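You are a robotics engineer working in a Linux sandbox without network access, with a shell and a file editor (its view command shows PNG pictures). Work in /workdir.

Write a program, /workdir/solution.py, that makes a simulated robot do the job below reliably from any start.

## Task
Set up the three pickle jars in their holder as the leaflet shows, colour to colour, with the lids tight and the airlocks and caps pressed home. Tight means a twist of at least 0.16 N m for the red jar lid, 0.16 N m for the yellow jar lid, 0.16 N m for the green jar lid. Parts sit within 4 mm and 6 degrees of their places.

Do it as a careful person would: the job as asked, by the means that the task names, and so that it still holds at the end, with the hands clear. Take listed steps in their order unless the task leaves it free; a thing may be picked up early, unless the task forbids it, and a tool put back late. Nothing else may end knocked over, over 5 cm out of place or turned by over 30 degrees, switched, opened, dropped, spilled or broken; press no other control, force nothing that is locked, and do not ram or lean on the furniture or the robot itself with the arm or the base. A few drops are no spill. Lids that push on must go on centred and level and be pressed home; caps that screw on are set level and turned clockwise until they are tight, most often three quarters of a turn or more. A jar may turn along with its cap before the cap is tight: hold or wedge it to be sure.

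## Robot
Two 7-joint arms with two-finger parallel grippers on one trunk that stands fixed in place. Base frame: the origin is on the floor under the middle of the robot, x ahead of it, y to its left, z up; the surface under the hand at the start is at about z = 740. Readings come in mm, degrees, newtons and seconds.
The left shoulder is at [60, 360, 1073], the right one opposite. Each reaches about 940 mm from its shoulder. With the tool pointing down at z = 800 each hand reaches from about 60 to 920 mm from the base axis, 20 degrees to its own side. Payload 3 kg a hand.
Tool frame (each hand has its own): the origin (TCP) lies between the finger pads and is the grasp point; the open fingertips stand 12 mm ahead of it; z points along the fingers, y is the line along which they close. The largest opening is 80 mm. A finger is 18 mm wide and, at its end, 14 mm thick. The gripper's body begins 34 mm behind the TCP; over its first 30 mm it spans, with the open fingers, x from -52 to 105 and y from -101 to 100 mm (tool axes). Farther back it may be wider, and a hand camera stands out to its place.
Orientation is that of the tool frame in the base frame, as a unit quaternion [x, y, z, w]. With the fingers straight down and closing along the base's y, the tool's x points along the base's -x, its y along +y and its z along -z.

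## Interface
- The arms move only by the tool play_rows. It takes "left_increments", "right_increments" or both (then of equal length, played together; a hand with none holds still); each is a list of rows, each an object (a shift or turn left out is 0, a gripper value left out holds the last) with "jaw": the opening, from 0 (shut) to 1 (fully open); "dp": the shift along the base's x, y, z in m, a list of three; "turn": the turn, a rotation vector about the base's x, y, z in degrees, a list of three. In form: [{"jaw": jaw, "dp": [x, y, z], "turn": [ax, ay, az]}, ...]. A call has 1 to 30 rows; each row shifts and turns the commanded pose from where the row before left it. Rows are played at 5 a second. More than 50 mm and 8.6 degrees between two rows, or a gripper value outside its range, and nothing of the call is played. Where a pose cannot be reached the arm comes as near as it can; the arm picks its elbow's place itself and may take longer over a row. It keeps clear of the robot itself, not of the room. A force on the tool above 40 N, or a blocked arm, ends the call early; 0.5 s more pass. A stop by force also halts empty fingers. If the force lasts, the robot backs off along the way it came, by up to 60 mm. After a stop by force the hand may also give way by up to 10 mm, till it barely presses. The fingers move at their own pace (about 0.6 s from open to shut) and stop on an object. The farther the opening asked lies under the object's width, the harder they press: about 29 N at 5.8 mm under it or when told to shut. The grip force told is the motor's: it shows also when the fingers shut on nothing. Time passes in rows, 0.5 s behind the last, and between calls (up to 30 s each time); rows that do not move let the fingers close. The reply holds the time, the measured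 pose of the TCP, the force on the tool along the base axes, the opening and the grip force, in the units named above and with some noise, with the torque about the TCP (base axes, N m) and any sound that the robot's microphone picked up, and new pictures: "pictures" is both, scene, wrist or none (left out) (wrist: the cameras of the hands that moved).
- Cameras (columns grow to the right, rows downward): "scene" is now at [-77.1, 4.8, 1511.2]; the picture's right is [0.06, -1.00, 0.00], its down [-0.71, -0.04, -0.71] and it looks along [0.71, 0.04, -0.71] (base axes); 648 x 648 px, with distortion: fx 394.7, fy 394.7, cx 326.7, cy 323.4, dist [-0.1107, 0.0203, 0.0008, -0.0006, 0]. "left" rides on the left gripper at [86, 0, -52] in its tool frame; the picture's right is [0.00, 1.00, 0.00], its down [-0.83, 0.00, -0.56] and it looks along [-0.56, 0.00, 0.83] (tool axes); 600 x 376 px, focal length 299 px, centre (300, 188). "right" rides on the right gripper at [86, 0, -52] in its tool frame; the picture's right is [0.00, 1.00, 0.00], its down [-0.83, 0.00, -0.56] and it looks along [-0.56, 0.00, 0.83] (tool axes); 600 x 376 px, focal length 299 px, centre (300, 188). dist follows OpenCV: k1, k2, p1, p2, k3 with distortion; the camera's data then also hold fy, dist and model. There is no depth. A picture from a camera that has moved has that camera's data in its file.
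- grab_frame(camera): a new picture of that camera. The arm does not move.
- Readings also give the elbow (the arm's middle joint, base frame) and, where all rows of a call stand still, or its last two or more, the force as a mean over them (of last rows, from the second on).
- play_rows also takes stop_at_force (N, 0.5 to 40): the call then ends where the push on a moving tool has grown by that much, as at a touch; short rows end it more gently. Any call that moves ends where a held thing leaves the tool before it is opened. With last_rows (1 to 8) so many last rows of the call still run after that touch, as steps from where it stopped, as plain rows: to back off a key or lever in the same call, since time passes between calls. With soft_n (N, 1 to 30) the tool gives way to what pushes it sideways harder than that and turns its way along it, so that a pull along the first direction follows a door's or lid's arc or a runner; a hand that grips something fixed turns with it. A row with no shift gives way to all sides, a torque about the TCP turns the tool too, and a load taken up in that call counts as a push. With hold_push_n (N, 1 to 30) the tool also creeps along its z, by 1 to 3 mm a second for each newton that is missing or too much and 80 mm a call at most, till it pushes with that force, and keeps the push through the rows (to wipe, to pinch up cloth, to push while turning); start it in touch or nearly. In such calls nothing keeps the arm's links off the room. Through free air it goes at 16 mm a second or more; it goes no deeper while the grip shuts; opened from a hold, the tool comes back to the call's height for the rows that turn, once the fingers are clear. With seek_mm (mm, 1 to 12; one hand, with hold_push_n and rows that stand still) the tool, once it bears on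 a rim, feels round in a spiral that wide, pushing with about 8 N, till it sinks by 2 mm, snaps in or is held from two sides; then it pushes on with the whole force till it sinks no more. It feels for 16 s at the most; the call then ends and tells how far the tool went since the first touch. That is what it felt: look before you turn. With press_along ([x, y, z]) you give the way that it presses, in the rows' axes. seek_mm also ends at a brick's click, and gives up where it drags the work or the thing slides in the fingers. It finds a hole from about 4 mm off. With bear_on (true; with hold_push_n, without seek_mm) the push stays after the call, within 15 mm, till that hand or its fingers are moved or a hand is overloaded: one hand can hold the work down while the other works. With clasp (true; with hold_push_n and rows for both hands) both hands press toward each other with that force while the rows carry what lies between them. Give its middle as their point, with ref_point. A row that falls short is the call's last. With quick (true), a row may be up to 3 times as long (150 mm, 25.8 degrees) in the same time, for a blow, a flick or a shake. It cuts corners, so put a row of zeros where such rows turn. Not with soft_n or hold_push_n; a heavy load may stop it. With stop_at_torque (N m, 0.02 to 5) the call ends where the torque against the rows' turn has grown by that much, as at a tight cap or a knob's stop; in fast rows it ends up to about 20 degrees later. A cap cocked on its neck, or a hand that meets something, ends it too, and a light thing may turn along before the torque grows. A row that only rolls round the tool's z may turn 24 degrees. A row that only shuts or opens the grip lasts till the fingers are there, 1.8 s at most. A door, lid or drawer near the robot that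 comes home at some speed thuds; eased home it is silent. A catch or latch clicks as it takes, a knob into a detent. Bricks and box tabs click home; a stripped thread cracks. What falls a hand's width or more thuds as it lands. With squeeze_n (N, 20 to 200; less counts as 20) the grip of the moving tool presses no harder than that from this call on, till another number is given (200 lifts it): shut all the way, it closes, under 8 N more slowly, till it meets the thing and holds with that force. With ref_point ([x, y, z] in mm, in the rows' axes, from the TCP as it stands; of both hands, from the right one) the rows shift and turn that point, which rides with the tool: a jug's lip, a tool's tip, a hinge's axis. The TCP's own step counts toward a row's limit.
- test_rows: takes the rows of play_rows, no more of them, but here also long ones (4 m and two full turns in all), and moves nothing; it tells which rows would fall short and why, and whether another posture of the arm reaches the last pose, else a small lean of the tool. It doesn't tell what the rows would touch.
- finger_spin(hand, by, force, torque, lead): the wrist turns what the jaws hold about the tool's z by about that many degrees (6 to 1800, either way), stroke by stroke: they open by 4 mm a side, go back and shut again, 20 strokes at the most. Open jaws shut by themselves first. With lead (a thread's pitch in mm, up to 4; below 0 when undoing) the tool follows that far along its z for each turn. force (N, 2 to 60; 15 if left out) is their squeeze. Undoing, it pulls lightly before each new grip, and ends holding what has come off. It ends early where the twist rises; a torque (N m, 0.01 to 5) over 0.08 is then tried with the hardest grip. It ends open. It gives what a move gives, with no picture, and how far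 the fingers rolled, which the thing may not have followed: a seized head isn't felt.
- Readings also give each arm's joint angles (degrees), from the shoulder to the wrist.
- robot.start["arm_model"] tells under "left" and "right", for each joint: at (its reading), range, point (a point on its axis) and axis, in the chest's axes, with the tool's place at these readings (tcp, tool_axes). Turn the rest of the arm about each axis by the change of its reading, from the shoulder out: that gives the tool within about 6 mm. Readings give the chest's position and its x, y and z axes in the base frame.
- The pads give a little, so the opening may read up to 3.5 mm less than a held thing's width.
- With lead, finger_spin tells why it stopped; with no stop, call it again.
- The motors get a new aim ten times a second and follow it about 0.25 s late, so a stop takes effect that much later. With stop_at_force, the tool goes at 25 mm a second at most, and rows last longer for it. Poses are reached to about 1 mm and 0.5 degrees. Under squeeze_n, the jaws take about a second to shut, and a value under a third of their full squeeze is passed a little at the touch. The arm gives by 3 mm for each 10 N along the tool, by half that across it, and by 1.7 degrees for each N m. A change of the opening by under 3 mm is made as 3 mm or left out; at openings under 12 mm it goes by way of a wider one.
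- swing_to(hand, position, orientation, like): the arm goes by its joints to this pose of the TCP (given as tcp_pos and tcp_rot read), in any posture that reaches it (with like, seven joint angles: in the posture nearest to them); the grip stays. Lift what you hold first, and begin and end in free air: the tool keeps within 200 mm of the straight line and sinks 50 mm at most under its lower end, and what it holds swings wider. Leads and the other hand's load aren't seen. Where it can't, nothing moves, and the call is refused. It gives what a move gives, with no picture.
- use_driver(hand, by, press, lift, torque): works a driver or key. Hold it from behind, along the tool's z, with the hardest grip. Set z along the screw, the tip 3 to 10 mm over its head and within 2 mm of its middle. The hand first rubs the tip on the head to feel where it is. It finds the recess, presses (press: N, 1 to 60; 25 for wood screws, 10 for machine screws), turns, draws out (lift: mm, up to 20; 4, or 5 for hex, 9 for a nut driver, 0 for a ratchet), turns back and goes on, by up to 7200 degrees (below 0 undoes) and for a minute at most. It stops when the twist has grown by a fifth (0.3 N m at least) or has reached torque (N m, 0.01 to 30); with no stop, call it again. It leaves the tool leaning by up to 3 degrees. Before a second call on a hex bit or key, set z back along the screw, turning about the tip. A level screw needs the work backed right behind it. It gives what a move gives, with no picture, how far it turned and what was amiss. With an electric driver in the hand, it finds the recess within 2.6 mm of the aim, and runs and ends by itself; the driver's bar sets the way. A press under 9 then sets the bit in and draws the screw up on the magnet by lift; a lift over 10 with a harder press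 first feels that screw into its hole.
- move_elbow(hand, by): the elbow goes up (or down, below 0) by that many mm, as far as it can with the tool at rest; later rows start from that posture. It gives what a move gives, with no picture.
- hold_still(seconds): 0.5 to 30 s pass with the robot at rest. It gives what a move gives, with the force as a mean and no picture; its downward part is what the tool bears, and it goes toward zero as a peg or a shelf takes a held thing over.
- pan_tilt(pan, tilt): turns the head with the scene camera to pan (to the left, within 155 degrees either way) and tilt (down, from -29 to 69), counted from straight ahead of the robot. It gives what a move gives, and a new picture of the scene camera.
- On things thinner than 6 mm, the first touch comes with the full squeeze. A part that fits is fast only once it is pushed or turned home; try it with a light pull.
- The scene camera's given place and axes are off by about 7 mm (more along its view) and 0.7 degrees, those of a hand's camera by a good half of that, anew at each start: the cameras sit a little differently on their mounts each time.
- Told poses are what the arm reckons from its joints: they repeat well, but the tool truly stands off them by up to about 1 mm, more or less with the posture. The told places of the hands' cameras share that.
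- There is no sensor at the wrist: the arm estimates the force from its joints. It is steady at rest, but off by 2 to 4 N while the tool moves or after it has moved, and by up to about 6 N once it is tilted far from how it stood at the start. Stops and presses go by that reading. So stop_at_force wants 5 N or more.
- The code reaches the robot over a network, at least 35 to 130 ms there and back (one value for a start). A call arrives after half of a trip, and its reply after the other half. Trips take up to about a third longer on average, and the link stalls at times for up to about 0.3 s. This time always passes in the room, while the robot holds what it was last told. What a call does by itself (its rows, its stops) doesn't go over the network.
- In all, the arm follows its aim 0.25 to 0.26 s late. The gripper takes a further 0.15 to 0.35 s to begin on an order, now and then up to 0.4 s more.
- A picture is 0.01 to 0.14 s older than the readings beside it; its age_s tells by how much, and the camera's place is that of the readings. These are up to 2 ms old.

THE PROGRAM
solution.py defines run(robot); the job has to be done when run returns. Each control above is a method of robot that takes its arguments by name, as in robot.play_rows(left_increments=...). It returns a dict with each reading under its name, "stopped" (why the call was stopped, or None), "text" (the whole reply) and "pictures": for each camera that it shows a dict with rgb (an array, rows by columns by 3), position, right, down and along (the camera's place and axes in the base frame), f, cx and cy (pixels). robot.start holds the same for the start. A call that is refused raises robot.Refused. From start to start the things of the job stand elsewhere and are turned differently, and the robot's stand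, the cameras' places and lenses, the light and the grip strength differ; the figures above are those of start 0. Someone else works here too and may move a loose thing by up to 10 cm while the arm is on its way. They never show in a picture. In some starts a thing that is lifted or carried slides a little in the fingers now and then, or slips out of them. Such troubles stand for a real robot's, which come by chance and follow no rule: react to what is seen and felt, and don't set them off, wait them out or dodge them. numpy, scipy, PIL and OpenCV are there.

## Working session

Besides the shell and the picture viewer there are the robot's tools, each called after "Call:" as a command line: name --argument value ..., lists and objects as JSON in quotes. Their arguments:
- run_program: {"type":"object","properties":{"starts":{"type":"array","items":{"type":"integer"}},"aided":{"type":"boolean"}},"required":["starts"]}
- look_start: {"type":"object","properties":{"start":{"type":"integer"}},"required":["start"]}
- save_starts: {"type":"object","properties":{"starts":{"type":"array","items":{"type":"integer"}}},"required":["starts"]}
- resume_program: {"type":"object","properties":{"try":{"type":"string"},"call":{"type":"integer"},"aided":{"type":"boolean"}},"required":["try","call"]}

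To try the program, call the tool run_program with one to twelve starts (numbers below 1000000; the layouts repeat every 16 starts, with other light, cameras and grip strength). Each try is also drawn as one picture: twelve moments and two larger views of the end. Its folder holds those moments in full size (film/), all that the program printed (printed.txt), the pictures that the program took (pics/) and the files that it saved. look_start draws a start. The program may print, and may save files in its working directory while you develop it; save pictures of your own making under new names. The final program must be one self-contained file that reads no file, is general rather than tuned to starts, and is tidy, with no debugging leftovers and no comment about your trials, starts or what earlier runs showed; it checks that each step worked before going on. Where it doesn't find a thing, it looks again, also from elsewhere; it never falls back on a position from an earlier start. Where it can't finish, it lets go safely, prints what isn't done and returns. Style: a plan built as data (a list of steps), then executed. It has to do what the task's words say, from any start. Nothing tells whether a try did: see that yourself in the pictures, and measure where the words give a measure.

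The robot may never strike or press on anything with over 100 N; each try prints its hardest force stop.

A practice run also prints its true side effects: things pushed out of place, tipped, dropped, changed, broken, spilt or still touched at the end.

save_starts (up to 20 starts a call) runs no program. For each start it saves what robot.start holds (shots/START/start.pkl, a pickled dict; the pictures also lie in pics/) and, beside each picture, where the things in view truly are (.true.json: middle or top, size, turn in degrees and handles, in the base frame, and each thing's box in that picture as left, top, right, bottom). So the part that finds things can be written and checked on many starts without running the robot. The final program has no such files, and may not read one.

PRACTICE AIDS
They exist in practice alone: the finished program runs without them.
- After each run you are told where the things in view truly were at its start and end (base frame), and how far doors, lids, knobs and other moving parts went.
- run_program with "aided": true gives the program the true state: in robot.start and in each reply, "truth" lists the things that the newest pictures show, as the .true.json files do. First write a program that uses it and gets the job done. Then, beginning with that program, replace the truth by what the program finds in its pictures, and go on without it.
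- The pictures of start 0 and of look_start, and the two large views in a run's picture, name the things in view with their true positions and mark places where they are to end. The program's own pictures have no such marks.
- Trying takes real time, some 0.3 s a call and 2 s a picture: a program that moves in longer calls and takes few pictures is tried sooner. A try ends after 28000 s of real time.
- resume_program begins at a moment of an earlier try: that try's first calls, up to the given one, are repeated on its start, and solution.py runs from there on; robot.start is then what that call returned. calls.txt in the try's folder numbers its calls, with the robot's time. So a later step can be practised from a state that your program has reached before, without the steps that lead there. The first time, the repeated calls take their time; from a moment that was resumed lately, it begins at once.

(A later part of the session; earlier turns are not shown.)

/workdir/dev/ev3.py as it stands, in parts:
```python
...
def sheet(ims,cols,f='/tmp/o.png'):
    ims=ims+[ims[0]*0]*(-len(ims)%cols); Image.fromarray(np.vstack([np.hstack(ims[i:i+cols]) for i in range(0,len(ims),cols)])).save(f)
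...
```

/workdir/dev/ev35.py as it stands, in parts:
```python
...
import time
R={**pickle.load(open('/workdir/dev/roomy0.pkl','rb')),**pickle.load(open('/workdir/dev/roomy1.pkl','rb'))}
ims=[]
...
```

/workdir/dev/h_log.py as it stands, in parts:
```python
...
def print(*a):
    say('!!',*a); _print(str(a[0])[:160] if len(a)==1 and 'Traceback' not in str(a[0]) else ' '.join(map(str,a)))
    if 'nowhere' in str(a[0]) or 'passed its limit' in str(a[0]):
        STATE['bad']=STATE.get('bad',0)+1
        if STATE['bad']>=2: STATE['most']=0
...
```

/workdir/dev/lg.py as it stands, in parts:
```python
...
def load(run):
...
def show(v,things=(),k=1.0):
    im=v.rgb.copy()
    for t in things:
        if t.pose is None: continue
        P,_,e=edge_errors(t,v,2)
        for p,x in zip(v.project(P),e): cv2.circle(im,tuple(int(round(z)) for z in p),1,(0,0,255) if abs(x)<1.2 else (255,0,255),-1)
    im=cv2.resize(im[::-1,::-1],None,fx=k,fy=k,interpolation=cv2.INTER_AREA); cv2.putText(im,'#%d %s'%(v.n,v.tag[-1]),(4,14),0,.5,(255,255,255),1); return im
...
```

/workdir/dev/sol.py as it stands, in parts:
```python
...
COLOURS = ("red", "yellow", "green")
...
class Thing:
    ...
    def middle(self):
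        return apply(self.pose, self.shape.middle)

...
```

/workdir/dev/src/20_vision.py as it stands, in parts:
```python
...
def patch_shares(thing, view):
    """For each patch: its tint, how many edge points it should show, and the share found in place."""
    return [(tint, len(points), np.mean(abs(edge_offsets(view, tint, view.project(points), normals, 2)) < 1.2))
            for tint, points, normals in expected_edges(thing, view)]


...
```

```bash
cd /workdir; cat dev/src/20_vision.py
```

```text
# ---------------------------------------------------------------- seeing

def log_colours(rgb):
    """Red over green, blue over green and brightness, as logarithms."""
    level = np.log(cv2.GaussianBlur(rgb.astype(np.float32), (0, 0), 0.7) + 6)
    return np.dstack([level[..., 0] - level[..., 1], level[..., 2] - level[..., 1], level[..., 1]])


# How much a pixel has each tint, from its log colours relative to the table's.
TINTS = {
    "red": lambda r, b, v: ramp(r + 0.6 * b, 0.3, 0.55) * ramp(b, -0.3, -0.1),
    "yellow": lambda r, b, v: ramp(-b, 0.22, 0.5) * ramp(v, -1.3, -1.0) * ramp(-abs(r), -0.4, -0.28),
    "green": lambda r, b, v: ramp(-r - 0.5 * b, 0.3, 0.6) * ramp(0.15 * b - r, 0.15, 0.3),
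    "red print": lambda r, b, v: ramp(r, 0.4, 0.7) * ramp(b, -0.15, 0.05),
    "yellow print": lambda r, b, v: ramp(-b, 0.3, 0.7) * ramp(v, -1.2, -0.9) * ramp(-abs(r), -0.4, -0.25),
    "green print": lambda r, b, v: ramp(-r - 0.1 * b, 0.4, 0.72),
    "black": lambda r, b, v: ramp(-v, 0.6, 1.0) * ramp(-abs(r + 0.23), -0.6, -0.3) * ramp(b, -0.4, 0.0),
    "glass": lambda r, b, v: (ramp(-r - 0.13 * v, 0.06, 0.16) * ramp(-r - 0.65 * b, -0.01, 0.05)
                              * ramp(b, -0.02, 0.06) * ramp(v, -0.9, -0.6)),
    "sunk glass": lambda r, b, v: ramp(b - r + 0.15 * v, 0.52, 0.62) * ramp(b, 0.1, 0.2),
    "grey": lambda r, b, v: (ramp(b - 0.5 * r - 0.25 * v, 0.08, 0.24) * ramp(-abs(r + 0.17), -0.28, -0.18)
                             * ramp(v, -0.9, -0.6)),
    "oak": lambda r, b, v: ramp(r - 0.25 * v, 0.09, 0.19) * ramp(-v, 0.1, 0.3) * ramp(-r, -0.45, -0.3),
    "pale": lambda r, b, v: ramp(0.4 * b - r, 0.06, 0.11) * ramp(-b, -0.24, -0.18) * ramp(v, -0.2, 0.0),
    "paper": lambda r, b, v: ramp(b, 0.14, 0.24) * ramp(r, -0.25, -0.2) * ramp(v, -0.2, 0.0),
}


NEAREST = 20.0                     # the least depth at which a camera sees anything


class Eye:
    """A hand's camera: how it truly sits against its told place, and how it sees the table."""

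    def __init__(self):
        self.mount = np.eye(4)
        self.table = np.zeros(3, np.float32)


class View:
    """One picture, with the hand that took it and the things that may hide others in it."""

    def __init__(self, picture, eye, tool, opening, things=()):
        self.eye, self.tool, self.opening, self.things = eye, tool, opening, things
        self.rgb = picture["rgb"]
        axes = np.array([picture["right"], picture["down"], picture["along"]]).T
        self.told = pose_of(picture["position"], Rotation.from_matrix(axes).as_matrix())
        self.focal, self.centre = picture["f"], np.array([picture["cx"], picture["cy"]])
        self.maps = {}

    @property
    def camera(self):
        return self.told @ self.eye.mount

    def local(self, points):
        camera = self.camera
        return (points - camera[:3, 3]) @ camera[:3, :3]

    def project(self, points):
        local = self.local(points)
        return self.focal * local[..., :2] / np.maximum(local[..., 2:], 1.0) + self.centre

    def in_front(self, points):
        """The corners of a convex piece, cut off where it comes too near to the camera."""
        depths = self.local(points)[:, 2] - NEAREST
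        if depths.min() >= 0 or depths.max() <= 0:
            return points
        front, back = (pairs.ravel() for pairs in np.meshgrid(np.flatnonzero(depths > 0), np.flatnonzero(depths <= 0)))
        share = (depths[front] / (depths[front] - depths[back]))[:, None]
        return np.r_[points[depths > 0], points[front] * (1 - share) + points[back] * share]

    def onto(self, pixel, z):
        """Where the ray through a pixel comes down to the height z (None if it doesn't)."""
        camera = self.camera
        ray = camera[:3, :3] @ np.r_[(pixel - self.centre) / self.focal, 1.0]
        reach = (z - camera[2, 3]) / ray[2]
        return camera[:3, 3] + ray * reach if reach > 0 else None

    def map(self, tint):
        if tint not in self.maps:
            colours = cv2.split(log_colours(self.rgb) - self.eye.table)
            self.maps[tint] = (255 * TINTS[tint](*colours)).astype(np.uint8)
        return self.maps[tint]

    def free(self):
        """The pixels that the fingers and the picture's border leave free."""
        if "free" not in self.maps:
            mask = np.zeros(self.rgb.shape[:2], np.uint8)
            mask[4:-4, 4:-4] = 1
            for box in finger_boxes(self.opening):
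                pixels = self.project(apply(self.tool, corners(*box)))
                cv2.fillConvexPoly(mask, cv2.convexHull(pixels.astype(np.int32)), 0)
            self.maps["free"] = cv2.erode(mask, np.ones((5, 5), np.uint8))
        return self.maps["free"]

    def lookup(self, image, pixels):
        columns, rows = np.moveaxis(np.rint(pixels).astype(int), -1, 0)
        return image[np.clip(rows, 0, image.shape[0] - 1), np.clip(columns, 0, image.shape[1] - 1)]

    def shows(self, points):
        return (self.lookup(self.free(), self.project(points)) > 0) & (self.local(points)[..., 2] > NEAREST + 5)

    def unhidden(self, points, thing):
        """Which of a thing's points no other thing stands in front of."""
        pixels, keep = self.project(points), self.shows(points)
        others = [other for other in self.things if may_hide(other, thing)]
        if not others or not keep.any():
            return keep
        ray, farthest = thing.middle - self.camera[:3, 3], self.local(points)[:, 2].max() + 10
        beside = np.cross([other.middle - thing.middle for other in others], ray / np.linalg.norm(ray))
        for other, distance in zip(others, np.linalg.norm(beside, axis=1)):
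            if distance < other.shape.radius + thing.shape.radius:
                solid = other.points
                depths = self.local(solid)[:, 2]
                before = (solid[:, 2] > points[:, 2].mean() + 2) & (depths > NEAREST) & (depths < farthest)
                if before.sum() > 2:
                    keep &= outside(pixels, hull_of(solid[before], self), 2.0)
        return keep

    def mask(self, tint):
        return cv2.morphologyEx((self.map(tint) > 127).astype(np.uint8), cv2.MORPH_CLOSE, np.ones((3, 3)))

    def stray(self, thing):
        """The pixels with a thing's tint that no other known thing accounts for."""
        tint = thing.tint(thing.shape.patches[0])
        mask = self.mask(tint) & self.free()
        for other in self.things:
            if other.pose is None or other.key == thing.key:
                continue
            pieces = [patch.points for patch in other.shape.patches if other.tint(patch).startswith(tint.split()[0])]
            if other.kind in ("leaflet", "jar", "airlock"):
                pieces = [other.shape.solid]
            elif other.kind == "holder":
                pieces.append(NAME_PLATES)
            for points in (apply(other.pose, piece) for piece in pieces):
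                points = points[self.local(points)[:, 2] > NEAREST]
                if len(points):
                    outline = cv2.convexHull(self.project(points).astype(np.int32))
                    cv2.polylines(cv2.fillConvexPoly(mask, outline, 0), [outline], True, 0, 7)
        return cv2.morphologyEx(mask, cv2.MORPH_OPEN, np.ones((3, 3)))


def blobs(mask):
    """The middle and the area of each patch in a mask."""
    outlines, _ = cv2.findContours(mask, cv2.RETR_EXTERNAL, cv2.CHAIN_APPROX_SIMPLE)
    moments = [cv2.moments(cv2.convexHull(outline)) for outline in outlines]
    return [(np.array([m["m10"], m["m01"]]) / m["m00"], m["m00"]) for m in moments if m["m00"] >= 20]


def may_hide(other, thing):
    """Whether one thing can be in front of another; a weight shows through its jar."""
    if thing.kind == "filled holder" and (other.placed or other.kind == "holder"):
        return False
    return other.pose is not None and other.key != thing.key and (other.kind, thing.kind) != ("jar", "weight")


def faces(patch, pose, view):
    """Whether a patch can show: clear plastic has its tint only against the table."""
    if view.local(apply(pose, patch.points))[:, 2].max() <= NEAREST:
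        return False
    if patch.tint == "grey":
        return pose[2, 3] < TABLE + 100
    if patch.facing is None:
        return True
    to_camera = view.camera[:3, 3] - apply(pose, patch.points.mean(0))
    return (pose[:3, :3] @ patch.facing) @ to_camera > patch.least_slant * np.linalg.norm(to_camera)


def hull_of(points, view):
    """The corners of a convex piece's outline (as points and pixels) and its sides' normals."""
    points = view.in_front(points)
    pixels = view.project(points)
    order = cv2.convexHull(pixels.astype(np.float32), returnPoints=False)[:, 0]
    sides = np.roll(pixels[order], -1, 0) - pixels[order]
    lengths = np.linalg.norm(sides, axis=1) + 1e-9
    return points[order], pixels[order], np.c_[sides[:, 1], -sides[:, 0]] / lengths[:, None], lengths


def outside(pixels, hull, margin):
    _, outline, outward, _ = hull
    return (pixels @ outward.T - (outline * outward).sum(1)).max(1) > margin


def glinting(thing, points, view):
    """Which points lie on a glossy top face that is seen so flat that it loses its colour."""
    to_camera, axis = view.camera[:3, 3] - points, thing.pose[:3, 2]
    slant = to_camera @ axis / np.linalg.norm(to_camera, axis=1)
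    return ((points - thing.pose[:3, 3]) @ axis > thing.shape.disc - 1.5) & (slant > 0) & (slant < 0.42)


def expected_edges(thing, view):
    """Where a thing's edges should show: a list of (tint, points, outward normals in the picture)."""
    if view.local(thing.middle)[2] < 40:
        return []
    hulls = [(patch, hull_of(apply(thing.pose, patch.points), view))
             for patch in thing.shape.patches if faces(patch, thing.pose, view)]
    edges = []
    for patch, (tips, _, normals, lengths) in hulls:
        ends = np.cumsum(lengths)
        along = np.arange(1.0, ends[-1], np.clip(ends[-1] / 120, 2.0, 8.0))
        side = np.searchsorted(ends, along)
        share = ((ends[side] - along) / lengths[side])[:, None]
        first, last = tips[side], np.roll(tips, -1, 0)[side]
        weights = share * view.local(last)[:, 2:], (1 - share) * view.local(first)[:, 2:]
        points = (first * weights[0] + last * weights[1]) / (weights[0] + weights[1])
        pixels, keep = view.project(points), view.unhidden(points, thing)
        if patch.tint == "{}" and thing.shape.disc:
            keep &= ~glinting(thing, points, view)
        for other, hull in hulls:
            if other is not patch and other.layer >= patch.layer:
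                keep &= outside(pixels, hull, 1.2)
        edges.append((thing.tint(patch), points[keep], normals[side][keep]))
    for rim in thing.shape.rims if view.local(thing.middle)[2] < 125 else ():
        points = apply(thing.pose, rings((rim.radius, rim.height), count=72))
        radial = (points - points.mean(0)) / rim.radius
        to_camera = view.camera[:3, 3] - points
        keep = (radial * to_camera).sum(1) > 0.4 * np.linalg.norm(to_camera, axis=1)
        keep &= view.unhidden(points, thing)
        pixels = view.project(points)
        normals = (np.roll(pixels, -1, 0) - np.roll(pixels, 1, 0))[:, ::-1] * [1, -1]
        outward = view.project(points - rim.side * thing.pose[:3, 2]) - pixels
        normals *= (np.sign((normals * outward).sum(1)) / (np.linalg.norm(normals, axis=1) + 1e-9))[:, None]
        edges.append((thing.tint(rim), points[keep], normals[keep]))
    return [edge for edge in edges if len(edge[1]) > 2]


def edge_offsets(view, tint, pixels, normals, reach):
    """How far along each normal the tint ends, to a fraction of a pixel (NaN where it doesn't)."""
    steps = np.arange(-reach - 3, reach + 3.1, 0.5)
    grid = (pixels[:, None] + steps[:, None] * normals[:, None]).astype(np.float32)
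    share, colour = (cv2.remap(image, grid, None, cv2.INTER_LINEAR, borderMode=cv2.BORDER_REPLICATE)
                     .astype(float) for image in (view.map(tint), view.rgb))
    inner = np.arange(6, len(steps) - 6)
    drop = sum(share[:, inner - k] - share[:, inner + k] for k in (2, 3, 4)) / (3 * 255)
    best = np.argmax(drop - 0.15 * abs(steps[inner]) / reach, 1)
    each = np.arange(len(pixels))
    window = colour[each[:, None], inner[best][:, None] + np.arange(-4, 5)]
    contrast = window[:, 0] - window[:, -1]
    filled = ((window - window[:, -1:]) * contrast[:, None]).sum(2) / ((contrast ** 2).sum(1)[:, None] + 1e-6)
    offsets = steps[inner[best]] + (np.clip(filled, -0.2, 1.2).sum(1) - 4.5) / 2
    return np.where(drop[each, best] > 0.3, offsets, np.nan)


def edge_errors(thing, view, reach):
    """For each edge point: the point, pixels gained per mm that it moves, and pixels it is off."""
    edges = expected_edges(thing, view)
    if not edges:
        return np.zeros((0, 3)), np.zeros((0, 3)), np.zeros(0)
    errors = np.concatenate([edge_offsets(view, tint, view.project(points), normals, reach)
                             for tint, points, normals in edges])
    points, normals = (np.concatenate([edge[k] for edge in edges]) for k in (1, 2))
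    local = view.local(points)
    slopes = np.c_[normals, -(normals * local[:, :2]).sum(1) / local[:, 2]] * view.focal / local[:, 2:]
    return points, slopes @ view.camera[:3, :3].T, errors


def weighted_edges(thing, view, reach):
    """The edge points that were found, weighted so that stray ones count little."""
    points, slopes, errors = edge_errors(thing, view, reach)
    found = ~np.isnan(errors)
    weights = 0.5 / np.sqrt(1 + (errors[found] / max(0.7, reach / 2.5)) ** 2)
    return points[found], slopes[found] * weights[:, None], errors[found] * weights


def patch_shares(thing, view):
    """For each patch: its tint, how many edge points it should show, and the share found in place."""
    return [(tint, len(points), np.mean(abs(edge_offsets(view, tint, view.project(points), normals, 2)) < 1.2))
            for tint, points, normals in expected_edges(thing, view)]


def pooled(shares):
    count = sum(number for _, number, _ in shares)
    return sum(number * share for _, number, share in shares) / max(count, 1), count


def agreement(thing, view):
    """The share of a thing's edge points that lie on an edge of its tint, and how many there are."""
    return pooled(patch_shares(thing, view))


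def in_sight(thing, view):
    return agreement(thing, view)[1] >= 20


def shows_in_jar(weight, view):
    """In its jar a weight has no clear edges, but from above it is bluer than the pickles under it."""
    probes = apply(weight.pose, rings((11, 11.8), (16, 11.8), count=12))
    probes = probes[view.unhidden(probes, weight)]
    to_camera = view.camera[:3, 3] - weight.middle
    return (len(probes) > 12 and to_camera[2] > 0.55 * np.linalg.norm(to_camera)
            and view.lookup(view.map("sunk glass"), view.project(probes)).mean() > 0.6 * 255)


def matches(thing, view, least=0.42):
    """Whether a thing shows at its pose."""
    return in_sight(thing, view) and agreement(thing, view)[0] > least
< truncated lines 298-307 >
...True).as_matrix())


# How freely a fit may shift (x, y, z) and turn (about x, y, z) a thing.
ON_TABLE = (30, 30, 0.01, 0.01, 0.01, 20)
IN_FINGERS = (6, 1.5, 6, 0.5, 8, 4)
SEATED = (0.5, 0.5, 0.5, 0.01, 0.01, 0.01)
IN_STACK = (3, 3, 1, 0.01, 0.01, 1)
FROM_CLOSE = (3, 3, 1, 0.01, 0.01, 4)
UP_THE_NECK = (1, 1, 5, 0.01, 0.01, 0.01)
ANYHOW = (10, 10, 10, 20, 20, 20)
WIDE_REACHES = (16, 11, 7, 4, 3, 2)


def best_move(things, views, freedom, about, reaches=(8, 5, 3, 2, 2)):
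    """The move of the things as one body that lays their edges on those of the pictures."""
    stiffness = 1 / np.array(freedom, float) ** 2
    change, move = np.zeros(6), np.eye(4)
    for reach in reaches:
        normal, pull = np.diag(stiffness), -stiffness * change
        for thing, view in product(things, views):
            points, slopes, errors = weighted_edges(thing.at(move @ thing.pose), view, reach)
            rows = motion_rows(points, slopes, shifted(about, about[:3, :3] @ change[:3]))
            normal, pull = normal + rows.T @ rows, pull + rows.T @ errors
        change = change + np.linalg.solve(normal, pull)
        move = about @ small_move(change) @ inverse(about)
    return move


def fitted(thing, views, freedom=ON_TABLE, reaches=(8, 5, 3, 2, 2), about=None):
    """The thing, moved onto its edges; a round one is not turned about its own axis."""
    about = pose_of(thing.middle) if about is None else about
    pose = best_move([thing], views, freedom, about, reaches) @ thing.pose
    if thing.shape.round:
        twist = rotation_vector(thing.pose[:3, :3].T @ pose[:3, :3])[2]
        pose = pose @ pose_of(rotation=turned(-twist))
    return thing.at(pose)


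def in_fingers(thing, view):
    """A held thing as it sits in the fingers, in which it may have slid or swung."""
    def fit(x=0, z=0, swing=0):
        move = view.tool @ pose_of((x, 0, z), turned(0, swing)) @ inverse(view.tool)
        return fitted(thing.at(move @ thing.pose), [view], freedom, WIDE_REACHES, view.tool)

    level = thing.kind == "weight"
    freedom = IN_FINGERS[:3] + (0.01,) * 3 if level else IN_FINGERS
    found = fit()
    if matches(found, view, 0.7):
        return found
    other = max((fit(x, z, swing) for x, z in ((0, 0), (-7, 0), (7, 0), (0, 7))
                 for swing in ((0,) if level else (0, -15, 15, -30, 30))), key=lambda one: evidence(one, [view]))
    return other if evidence(other, [view]) > evidence(found, [view]) + 0.1 else found


def calibrate(things, views):
    """Fit the mounts of the cameras and the places of the things to all pictures at once."""
    eyes = list({id(view.eye): view.eye for view in views}.values())
    freedom = np.array([5, 5, 5, 0.6, 0.6, 0.6] * len(eyes) + list(ON_TABLE) * len(things), float)
    for reach in (9, 7, 5, 4, 3, 2, 2, 2):
        normal, pull = np.diag(1 / freedom ** 2), np.zeros(len(freedom))
        for (k, thing), view in product(enumerate(things), views):
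            points, slopes, errors = weighted_edges(thing, view, reach)
            rows = np.c_[-motion_rows(points, slopes, view.camera),
                         motion_rows(points, slopes, pose_of(thing.middle))]
            slots = np.r_[np.arange(6) + 6 * eyes.index(view.eye), np.arange(6) + 6 * (len(eyes) + k)]
            normal[np.ix_(slots, slots)] += rows.T @ rows
            pull[slots] += rows.T @ errors
        change = np.linalg.solve(normal, pull).reshape(-1, 6)
        for eye, step in zip(eyes, change):
            eye.mount = eye.mount @ small_move(step)
        for thing, step in zip(things, change[len(eyes):]):
            about = pose_of(thing.middle)
            thing.pose = about @ small_move(step) @ inverse(about) @ thing.pose
    for view in views:
        view.maps.pop("free", None)


def tint_share(thing, poses, view):
    """For each pose, how much of the thing's patches shows their tints."""
    total, count = np.zeros(len(poses)), np.zeros(len(poses))
    for patch in thing.shape.patches:
        middle = patch.points.mean(0)
        some = patch.points[::max(1, len(patch.points) // 12)]
        probes = np.concatenate([middle + (some - middle) * part for part in (0.55, 0.8)])
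        points = apply(poses, probes)
        seen = view.shows(points)
        if patch.facing is not None:
            to_camera = view.camera[:3, 3] - points
            slant = ((poses[:, :3, :3] @ patch.facing)[:, None] * to_camera).sum(2)
            seen &= slant > patch.least_slant * np.linalg.norm(to_camera, axis=2)
        total += (view.lookup(view.map(thing.tint(patch)), view.project(points)) * seen).mean(1) / 255
        count += seen.mean(1)
    return total / np.maximum(count, 0.6)


def guesses(thing, view, rests, supports):
    """Rough poses of a thing: one for each blob that could be a patch of it."""
    shape = thing.shape
    for anchor, rest, support in product(shape.anchors, rests, supports):
        patch = shape.patches[anchor]
        yaws = [0] if shape.round and rest % 180 == 0 else range(0, 360, 6)
        rolls = [0] if shape.round or rest % 180 == 0 else range(0, 360, 90)
        poses = np.array([shape.resting(np.zeros(2), turned(yaw, rest) @ turned(roll), support)
                          for yaw, roll in product(yaws, rolls)])
        middles = poses[:, :3, :3] @ patch.points.mean(0) + poses[:, :3, 3]
        for pixel, area in blobs(view.mask(thing.tint(patch))):
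            spots = [view.onto(pixel, z) for z in middles[:, 2]]
            if any(spot is None for spot in spots) or not in_work_area(spots[0]):
                continue
            moved = poses.copy()
            moved[:, :3, 3] += np.array(spots) - middles
            shares = tint_share(thing, moved, view)
            pose = moved[np.argmax(shares)]
            whole = cv2.contourArea(hull_of(apply(pose, patch.points), view)[1].astype(np.float32))
            if shares.max() > 0.45 and 0.4 < area / (whole + 1e-6) < 3.5:
                yield thing.at(pose)


def in_work_area(point):
    return all(low < value < high for value, (low, high) in zip(point, WORK_AREA))


def evidence(thing, views):
    """How well pictures bear out a thing's pose: each counts by how much of it it should show."""
    shares = [agreement(thing, view) for view in views]
    return sum(max(share - 0.45, -0.1) * min(count / 30, 1.0) for share, count in shares)


def candidates(thing, views, rests=None, supports=(TABLE,)):
    """Where a thing may be, as (evidence, thing at that pose), the best first."""
    found = []
    for view in views:
        for guess in guesses(thing, view, rests or thing.shape.rests[:1], supports):
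            guess = fitted(guess, [view], reaches=(6, 4, 3, 2))
            known = any(weight > 0.5 and alike(guess, other) for weight, other in found)
            if known or agreement(guess, view)[0] < 0.55:
                continue
            near = [other for other in views if other.shows(guess.middle)] or [view]
            guess = fitted(guess, near, reaches=(6, 5, 4, 3, 2, 2))
            found.append((evidence(guess, near), guess))
    return sorted(found, key=lambda pair: -pair[0])


def alike(a, b):
    """Whether two poses of a thing are the same as far as its symmetry lets one tell."""
    turn = {"jar": 90, "rack": 180}.get(a.kind, 360)
    twist = (heading(a.pose[:3, 1]) - heading(b.pose[:3, 1]) + turn / 2) % turn - turn / 2
    return (np.linalg.norm(a.middle - b.middle) < 6 and a.pose[:3, 2] @ b.pose[:3, 2] > 0.99
            and (a.shape.round or abs(twist) < 8))


def sightings(thing, views, room):
    """Points at which the pictures show a thing's tint with nothing known to explain it, the likeliest first."""
    patch = thing.shape.patches[0].points
    size = np.linalg.norm(patch - patch.mean(0), axis=1).max()
    masks = [view.stray(thing) for view in views]
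    depths = [cv2.distanceTransform(cv2.morphologyEx(mask, cv2.MORPH_CLOSE, np.ones((15, 15))), cv2.DIST_L2, 3)
              for mask in masks]
    found = []
    for view, mask in zip(views, masks):
        for pixel, area in blobs(mask):
            points = [view.onto(pixel, z) for z in np.arange(TABLE + 6, TABLE + 240, 2)]
            points = np.array([point for point in points if point is not None and in_work_area(point)]).reshape(-1, 3)
            filled = area / np.pi / (size * view.focal / view.local(points)[:, 2]) ** 2
            afloat = room.clear(points[:, None] - UP * (thing.shape.radius + 10), 14)
            points = points[(filled > 0.1) & (filled < 1.5) & ~afloat]
            scores = (TABLE - points[:, 2]) / 200
            for other, depth in zip(views, depths):
                inside = other.lookup(depth, other.project(points)) * other.local(points)[:, 2] / other.focal
                scores += other.shows(points) * ((np.minimum(inside, 2) / 2 + inside / size) * (inside < 1.2 * size) - 0.4)
            if len(points) and scores.max() > 0:
                found.append((scores.max(), points[np.argmax(scores)]))
    return spaced([point for _, point in sorted(found, key=lambda pair: -pair[0])], 25)


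def tumbled(thing, views, point):
    """The poses, at any lean, that suit a thing whose tint shows at a point."""
    shape = thing.shape
    rolls = [0] if shape.round else range(0, 360, 15)
    poses = np.array([pose_of(point, turned(yaw, tilt) @ turned(roll))
                      for yaw, tilt, roll in product(range(0, 360, 15), range(0, 181, 15), rolls)])
    poses = poses @ pose_of(-shape.patches[0].points.mean(0))
    sunk = TABLE - poses[:, 2, 3] - (poses[:, 2, :3] @ shape.solid.T).min(1)
    shares = sum(tint_share(thing, poses, view) for view in views) - 0.1 * np.maximum(sunk - 3, 0)
    chosen = []
    for pose in poses[np.argsort(-shares)[:150]]:
        if len(chosen) < 10 and all(pose[:3, 2] @ other[:3, 2] < 0.87 for other in chosen):
            chosen.append(pose)
    return [fitted(thing.at(pose), views, ANYHOW, WIDE_REACHES + (2,)) for pose in chosen]


def nearest_rest(thing):
    return min(thing.shape.rests, key=lambda rest: abs(rest - lean(thing.pose)))


def likelihood(thing, room):
    """How far a pose can be believed: a thing does not sink in, and stands aslant only against another."""
    sunk = TABLE - thing.points[:, 2].min()
    settled = abs(nearest_rest(thing) - lean(thing.pose)) < 6 and sunk > -3
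    propped = not room.clear(thing.points + UP * (max(sunk, 0) + 2), 6)
    return (1.0 if settled else 0.9 if propped else 0.6) - 0.5 * ramp(sunk, 2, 8)


def at_rest(thing, views):
    """The thing laid flat on the table, if it nearly lies so."""
    rest = nearest_rest(thing)
    if abs(rest - lean(thing.pose)) > 6 or thing.points[:, 2].min() > TABLE + 3:
        return thing
    levelling = turned(heading(thing.pose[:3, 2]), rest) @ turned(heading(thing.pose[:3, 2]), lean(thing.pose)).T
    return fitted(thing.at(thing.shape.resting(thing.middle[:2], levelling @ thing.pose[:3, :3])), views)


def hollowness(thing, view, side):
    """How much darker a face of a lid or a cap is just inside its far rim than on that rim."""
    camera = apply(inverse(thing.pose), view.camera[:3, 3])
    ways = np.array([turned(heading(-camera) + yaw)[:, 0] for yaw in range(-60, 61, 10)])
    radii = thing.shape.girth + np.arange(-8, -1.9, 0.5)
    points = apply(thing.pose, ways[:, None] * radii[:, None] + UP * thing.shape.disc * (side > 0))
    if view.unhidden(points.reshape(-1, 3), thing).mean() < 0.9:
        return np.nan
    light = np.log(view.rgb.max(2).astype(np.float32) + 6)
    profile = np.median(cv2.remap(light, view.project(points).astype(np.float32), None, cv2.INTER_LINEAR), 0)
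    return profile[-3:].max() - profile[:-3].min()


def letterings(jar, view):
    """For each label that shows: how many pixels a mm of it gets, and a square-on picture of it."""
    grid = corners((29.2,), np.linspace(-18, 18, 73), np.linspace(50, 66, 33))
    for yaw, patch in zip((0, 90, 180, 270), jar.shape.patches):
        points = apply(jar.pose, grid @ turned(yaw).T)
        if faces(patch, jar.pose, view) and view.unhidden(points[::7], jar).all():
            pixels = view.project(points).reshape(73, 33, 2).astype(np.float32)
            wide, high = (np.linalg.norm(np.diff(pixels, axis=k), axis=2).mean() for k in (0, 1))
            grey = cv2.remap(view.rgb[..., 1].astype(np.float32), pixels, None, cv2.INTER_LINEAR)
            yield min(2 * wide, 3 * high), cv2.GaussianBlur(grey - cv2.blur(grey, (1, 17)), (0, 0), 1.2)


def sharpest_lettering(jar, views):
    found = [one for view in views if matches(jar, view, 0.5) for one in letterings(jar, view)]
    return max(found, key=lambda one: one[0], default=(0, None))[1]


def resemblance(picture, other):
    return cv2.matchTemplate(picture, other[4:-4, 4:-4], cv2.TM_CCOEFF_NORMED).max()


def right_way_round(thing, view):
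    """From -1 to 1: how far a picture bears out which end is the top, where the outline doesn't tell."""
    to_camera = view.camera[:3, 3] - thing.middle
    slant = thing.pose[:3, 2] @ to_camera / np.linalg.norm(to_camera)
    if thing.lettering is not None:
        leads = [resemblance(thing.lettering, seen) - resemblance(thing.lettering, seen[::-1, ::-1])
                 for sharpness, seen in letterings(thing, view) if sharpness > 0.8]
        return np.clip(2.5 * sum(leads) / max(len(leads), 1), -1, 1)
    if thing.kind in ("lid", "cap") and abs(slant) > 0.45 and np.linalg.norm(to_camera) < 330:
        return np.sign(slant) * np.nan_to_num(1 - 2 * ramp(hollowness(thing, view, slant), 0.12, 0.3))
    return 0.0


def righted(thing, views):
    """The thing turned end for end if the pictures say so; in doubt it is taken to be upright."""
    support = sum(right_way_round(thing, view) for view in views) + 0.3 * thing.pose[2, 2]
    if support > -0.1 or thing.kind in ("weight", "airlock"):
        return thing
    heights = thing.shape.patches[0].points[:, 2]
    return thing.at(thing.pose @ pose_of(UP * (heights.min() + heights.max()), turned(0, 180)))


def find_leaflet(views):
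    """The leaflet is too large to show as one blob, so its lower edge is searched for."""
    leaflet = Thing("leaflet")
    poses = np.array([pose_of((x, y, TABLE), turned(yaw)) for x, y, yaw in
                      product(range(700, 1080, 12), range(-300, 400, 14), range(-24, 25, 6))])
    paper = np.r_[corners((0,), range(-185, 186, 37), (14,)),
                  corners((0,), (-198, 198), (40, 80, 120))] @ LEAFLET_FACE.T
    beside = np.r_[corners((-14,), range(-185, 186, 37), (0,)),
                   corners((0,), (-226, 226), (15, 40, 80)) @ LEAFLET_FACE.T]
    signs = np.r_[np.ones(len(paper)), -np.ones(len(beside))]
    points = apply(poses, np.r_[paper, beside])
    scores = sum((view.lookup(view.map("paper"), view.project(points)) * view.shows(points)) @ signs
                 for view in views) / 255
    if scores.max() < len(paper):
        return None
    return fitted(leaflet.at(poses[np.argmax(scores)]), views, reaches=(10, 8, 6, 4, 3, 2)).pose
```

```bash
cd /workdir/dev; cat > /tmp/a.py <<'E'
import sys; sys.path.insert(0,'/workdir/dev')
from lg import *
V=load('028_start154'); W=load('028_start153')
ims=[]
for v in V:
    if 225<=v.n<=239 or (v.held==('lid','green') and len(ims)<4): ims.append(show(v)); print(v.n,v.tag[-1])
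v=[v for v in W if v.n==410][0]
T=[v.T['holder',None]]+[v.T['jar',c] for c in COLOURS]+[v.T['lid','yellow']]
ims=ims[:5]+[show(v,T)]
for t in T: print(t.name,t.middle.round(1),patch_shares(t,v))
print([(x['name'],x['centre']) for x in v.truth if 'holder' in x['name']])
sheet(ims,3)
E
python3 /tmp/a.py; sed -n 143,150p ../runs/028_start153/trace.txt
```

```text
226 regard
228 regard
239 picture_from
317 regard
holder [713.5  94.8 757. ] [('oak', 63, np.float64(0.19047619047619047))]
red jar [716.  189.7 808. ] []
yellow jar [713.7  95.  808. ] []
green jar [ 7.115e+02 -1.000e-01  8.080e+02] []
yellow lid [713.7  95.  864.5] []
[('oak jar holder', [714.0, 95.0, 757.0])]
 770.6 #463    grasp red lid ag 0.97/143 err (0.1,0.6,0.8) lean 1.0/0 change (1.0,-0.2,-0.8) (-0.1,0.7,-0.0)
 770.6 #463    holder holder ag 0.80/281 err (-0.6,0.7,-0.0) lean 0.0/0
 770.6 #463    lined red jar ag 0.90/94 err (-0.2,0.5,-0.0) lean 0.0/0 off (-0.3,-0.1) z 867.5
 772.0 #464    DROP red lid (716.5,190.5,882.0)
 774.8 #466     feel 8.0 touch (0.0,0.1,17.6) z 882.1
 792.0 #467     play_rows ['the left tool went since the first touch: [0.5, 2.0, 0.5]'] [717.2, 192.5, 882.5]
 793.7 #470    grasp red lid ag 0.94/181 err (-0.2,0.4,0.6) lean 0.0/1 change (-0.5,0.3,9.1) (0.2,-0.2,-0.0)
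 793.7 #470    holder holder ag 0.73/279 err (-0.4,-1.0,-0.0) lean 0.0/0
```

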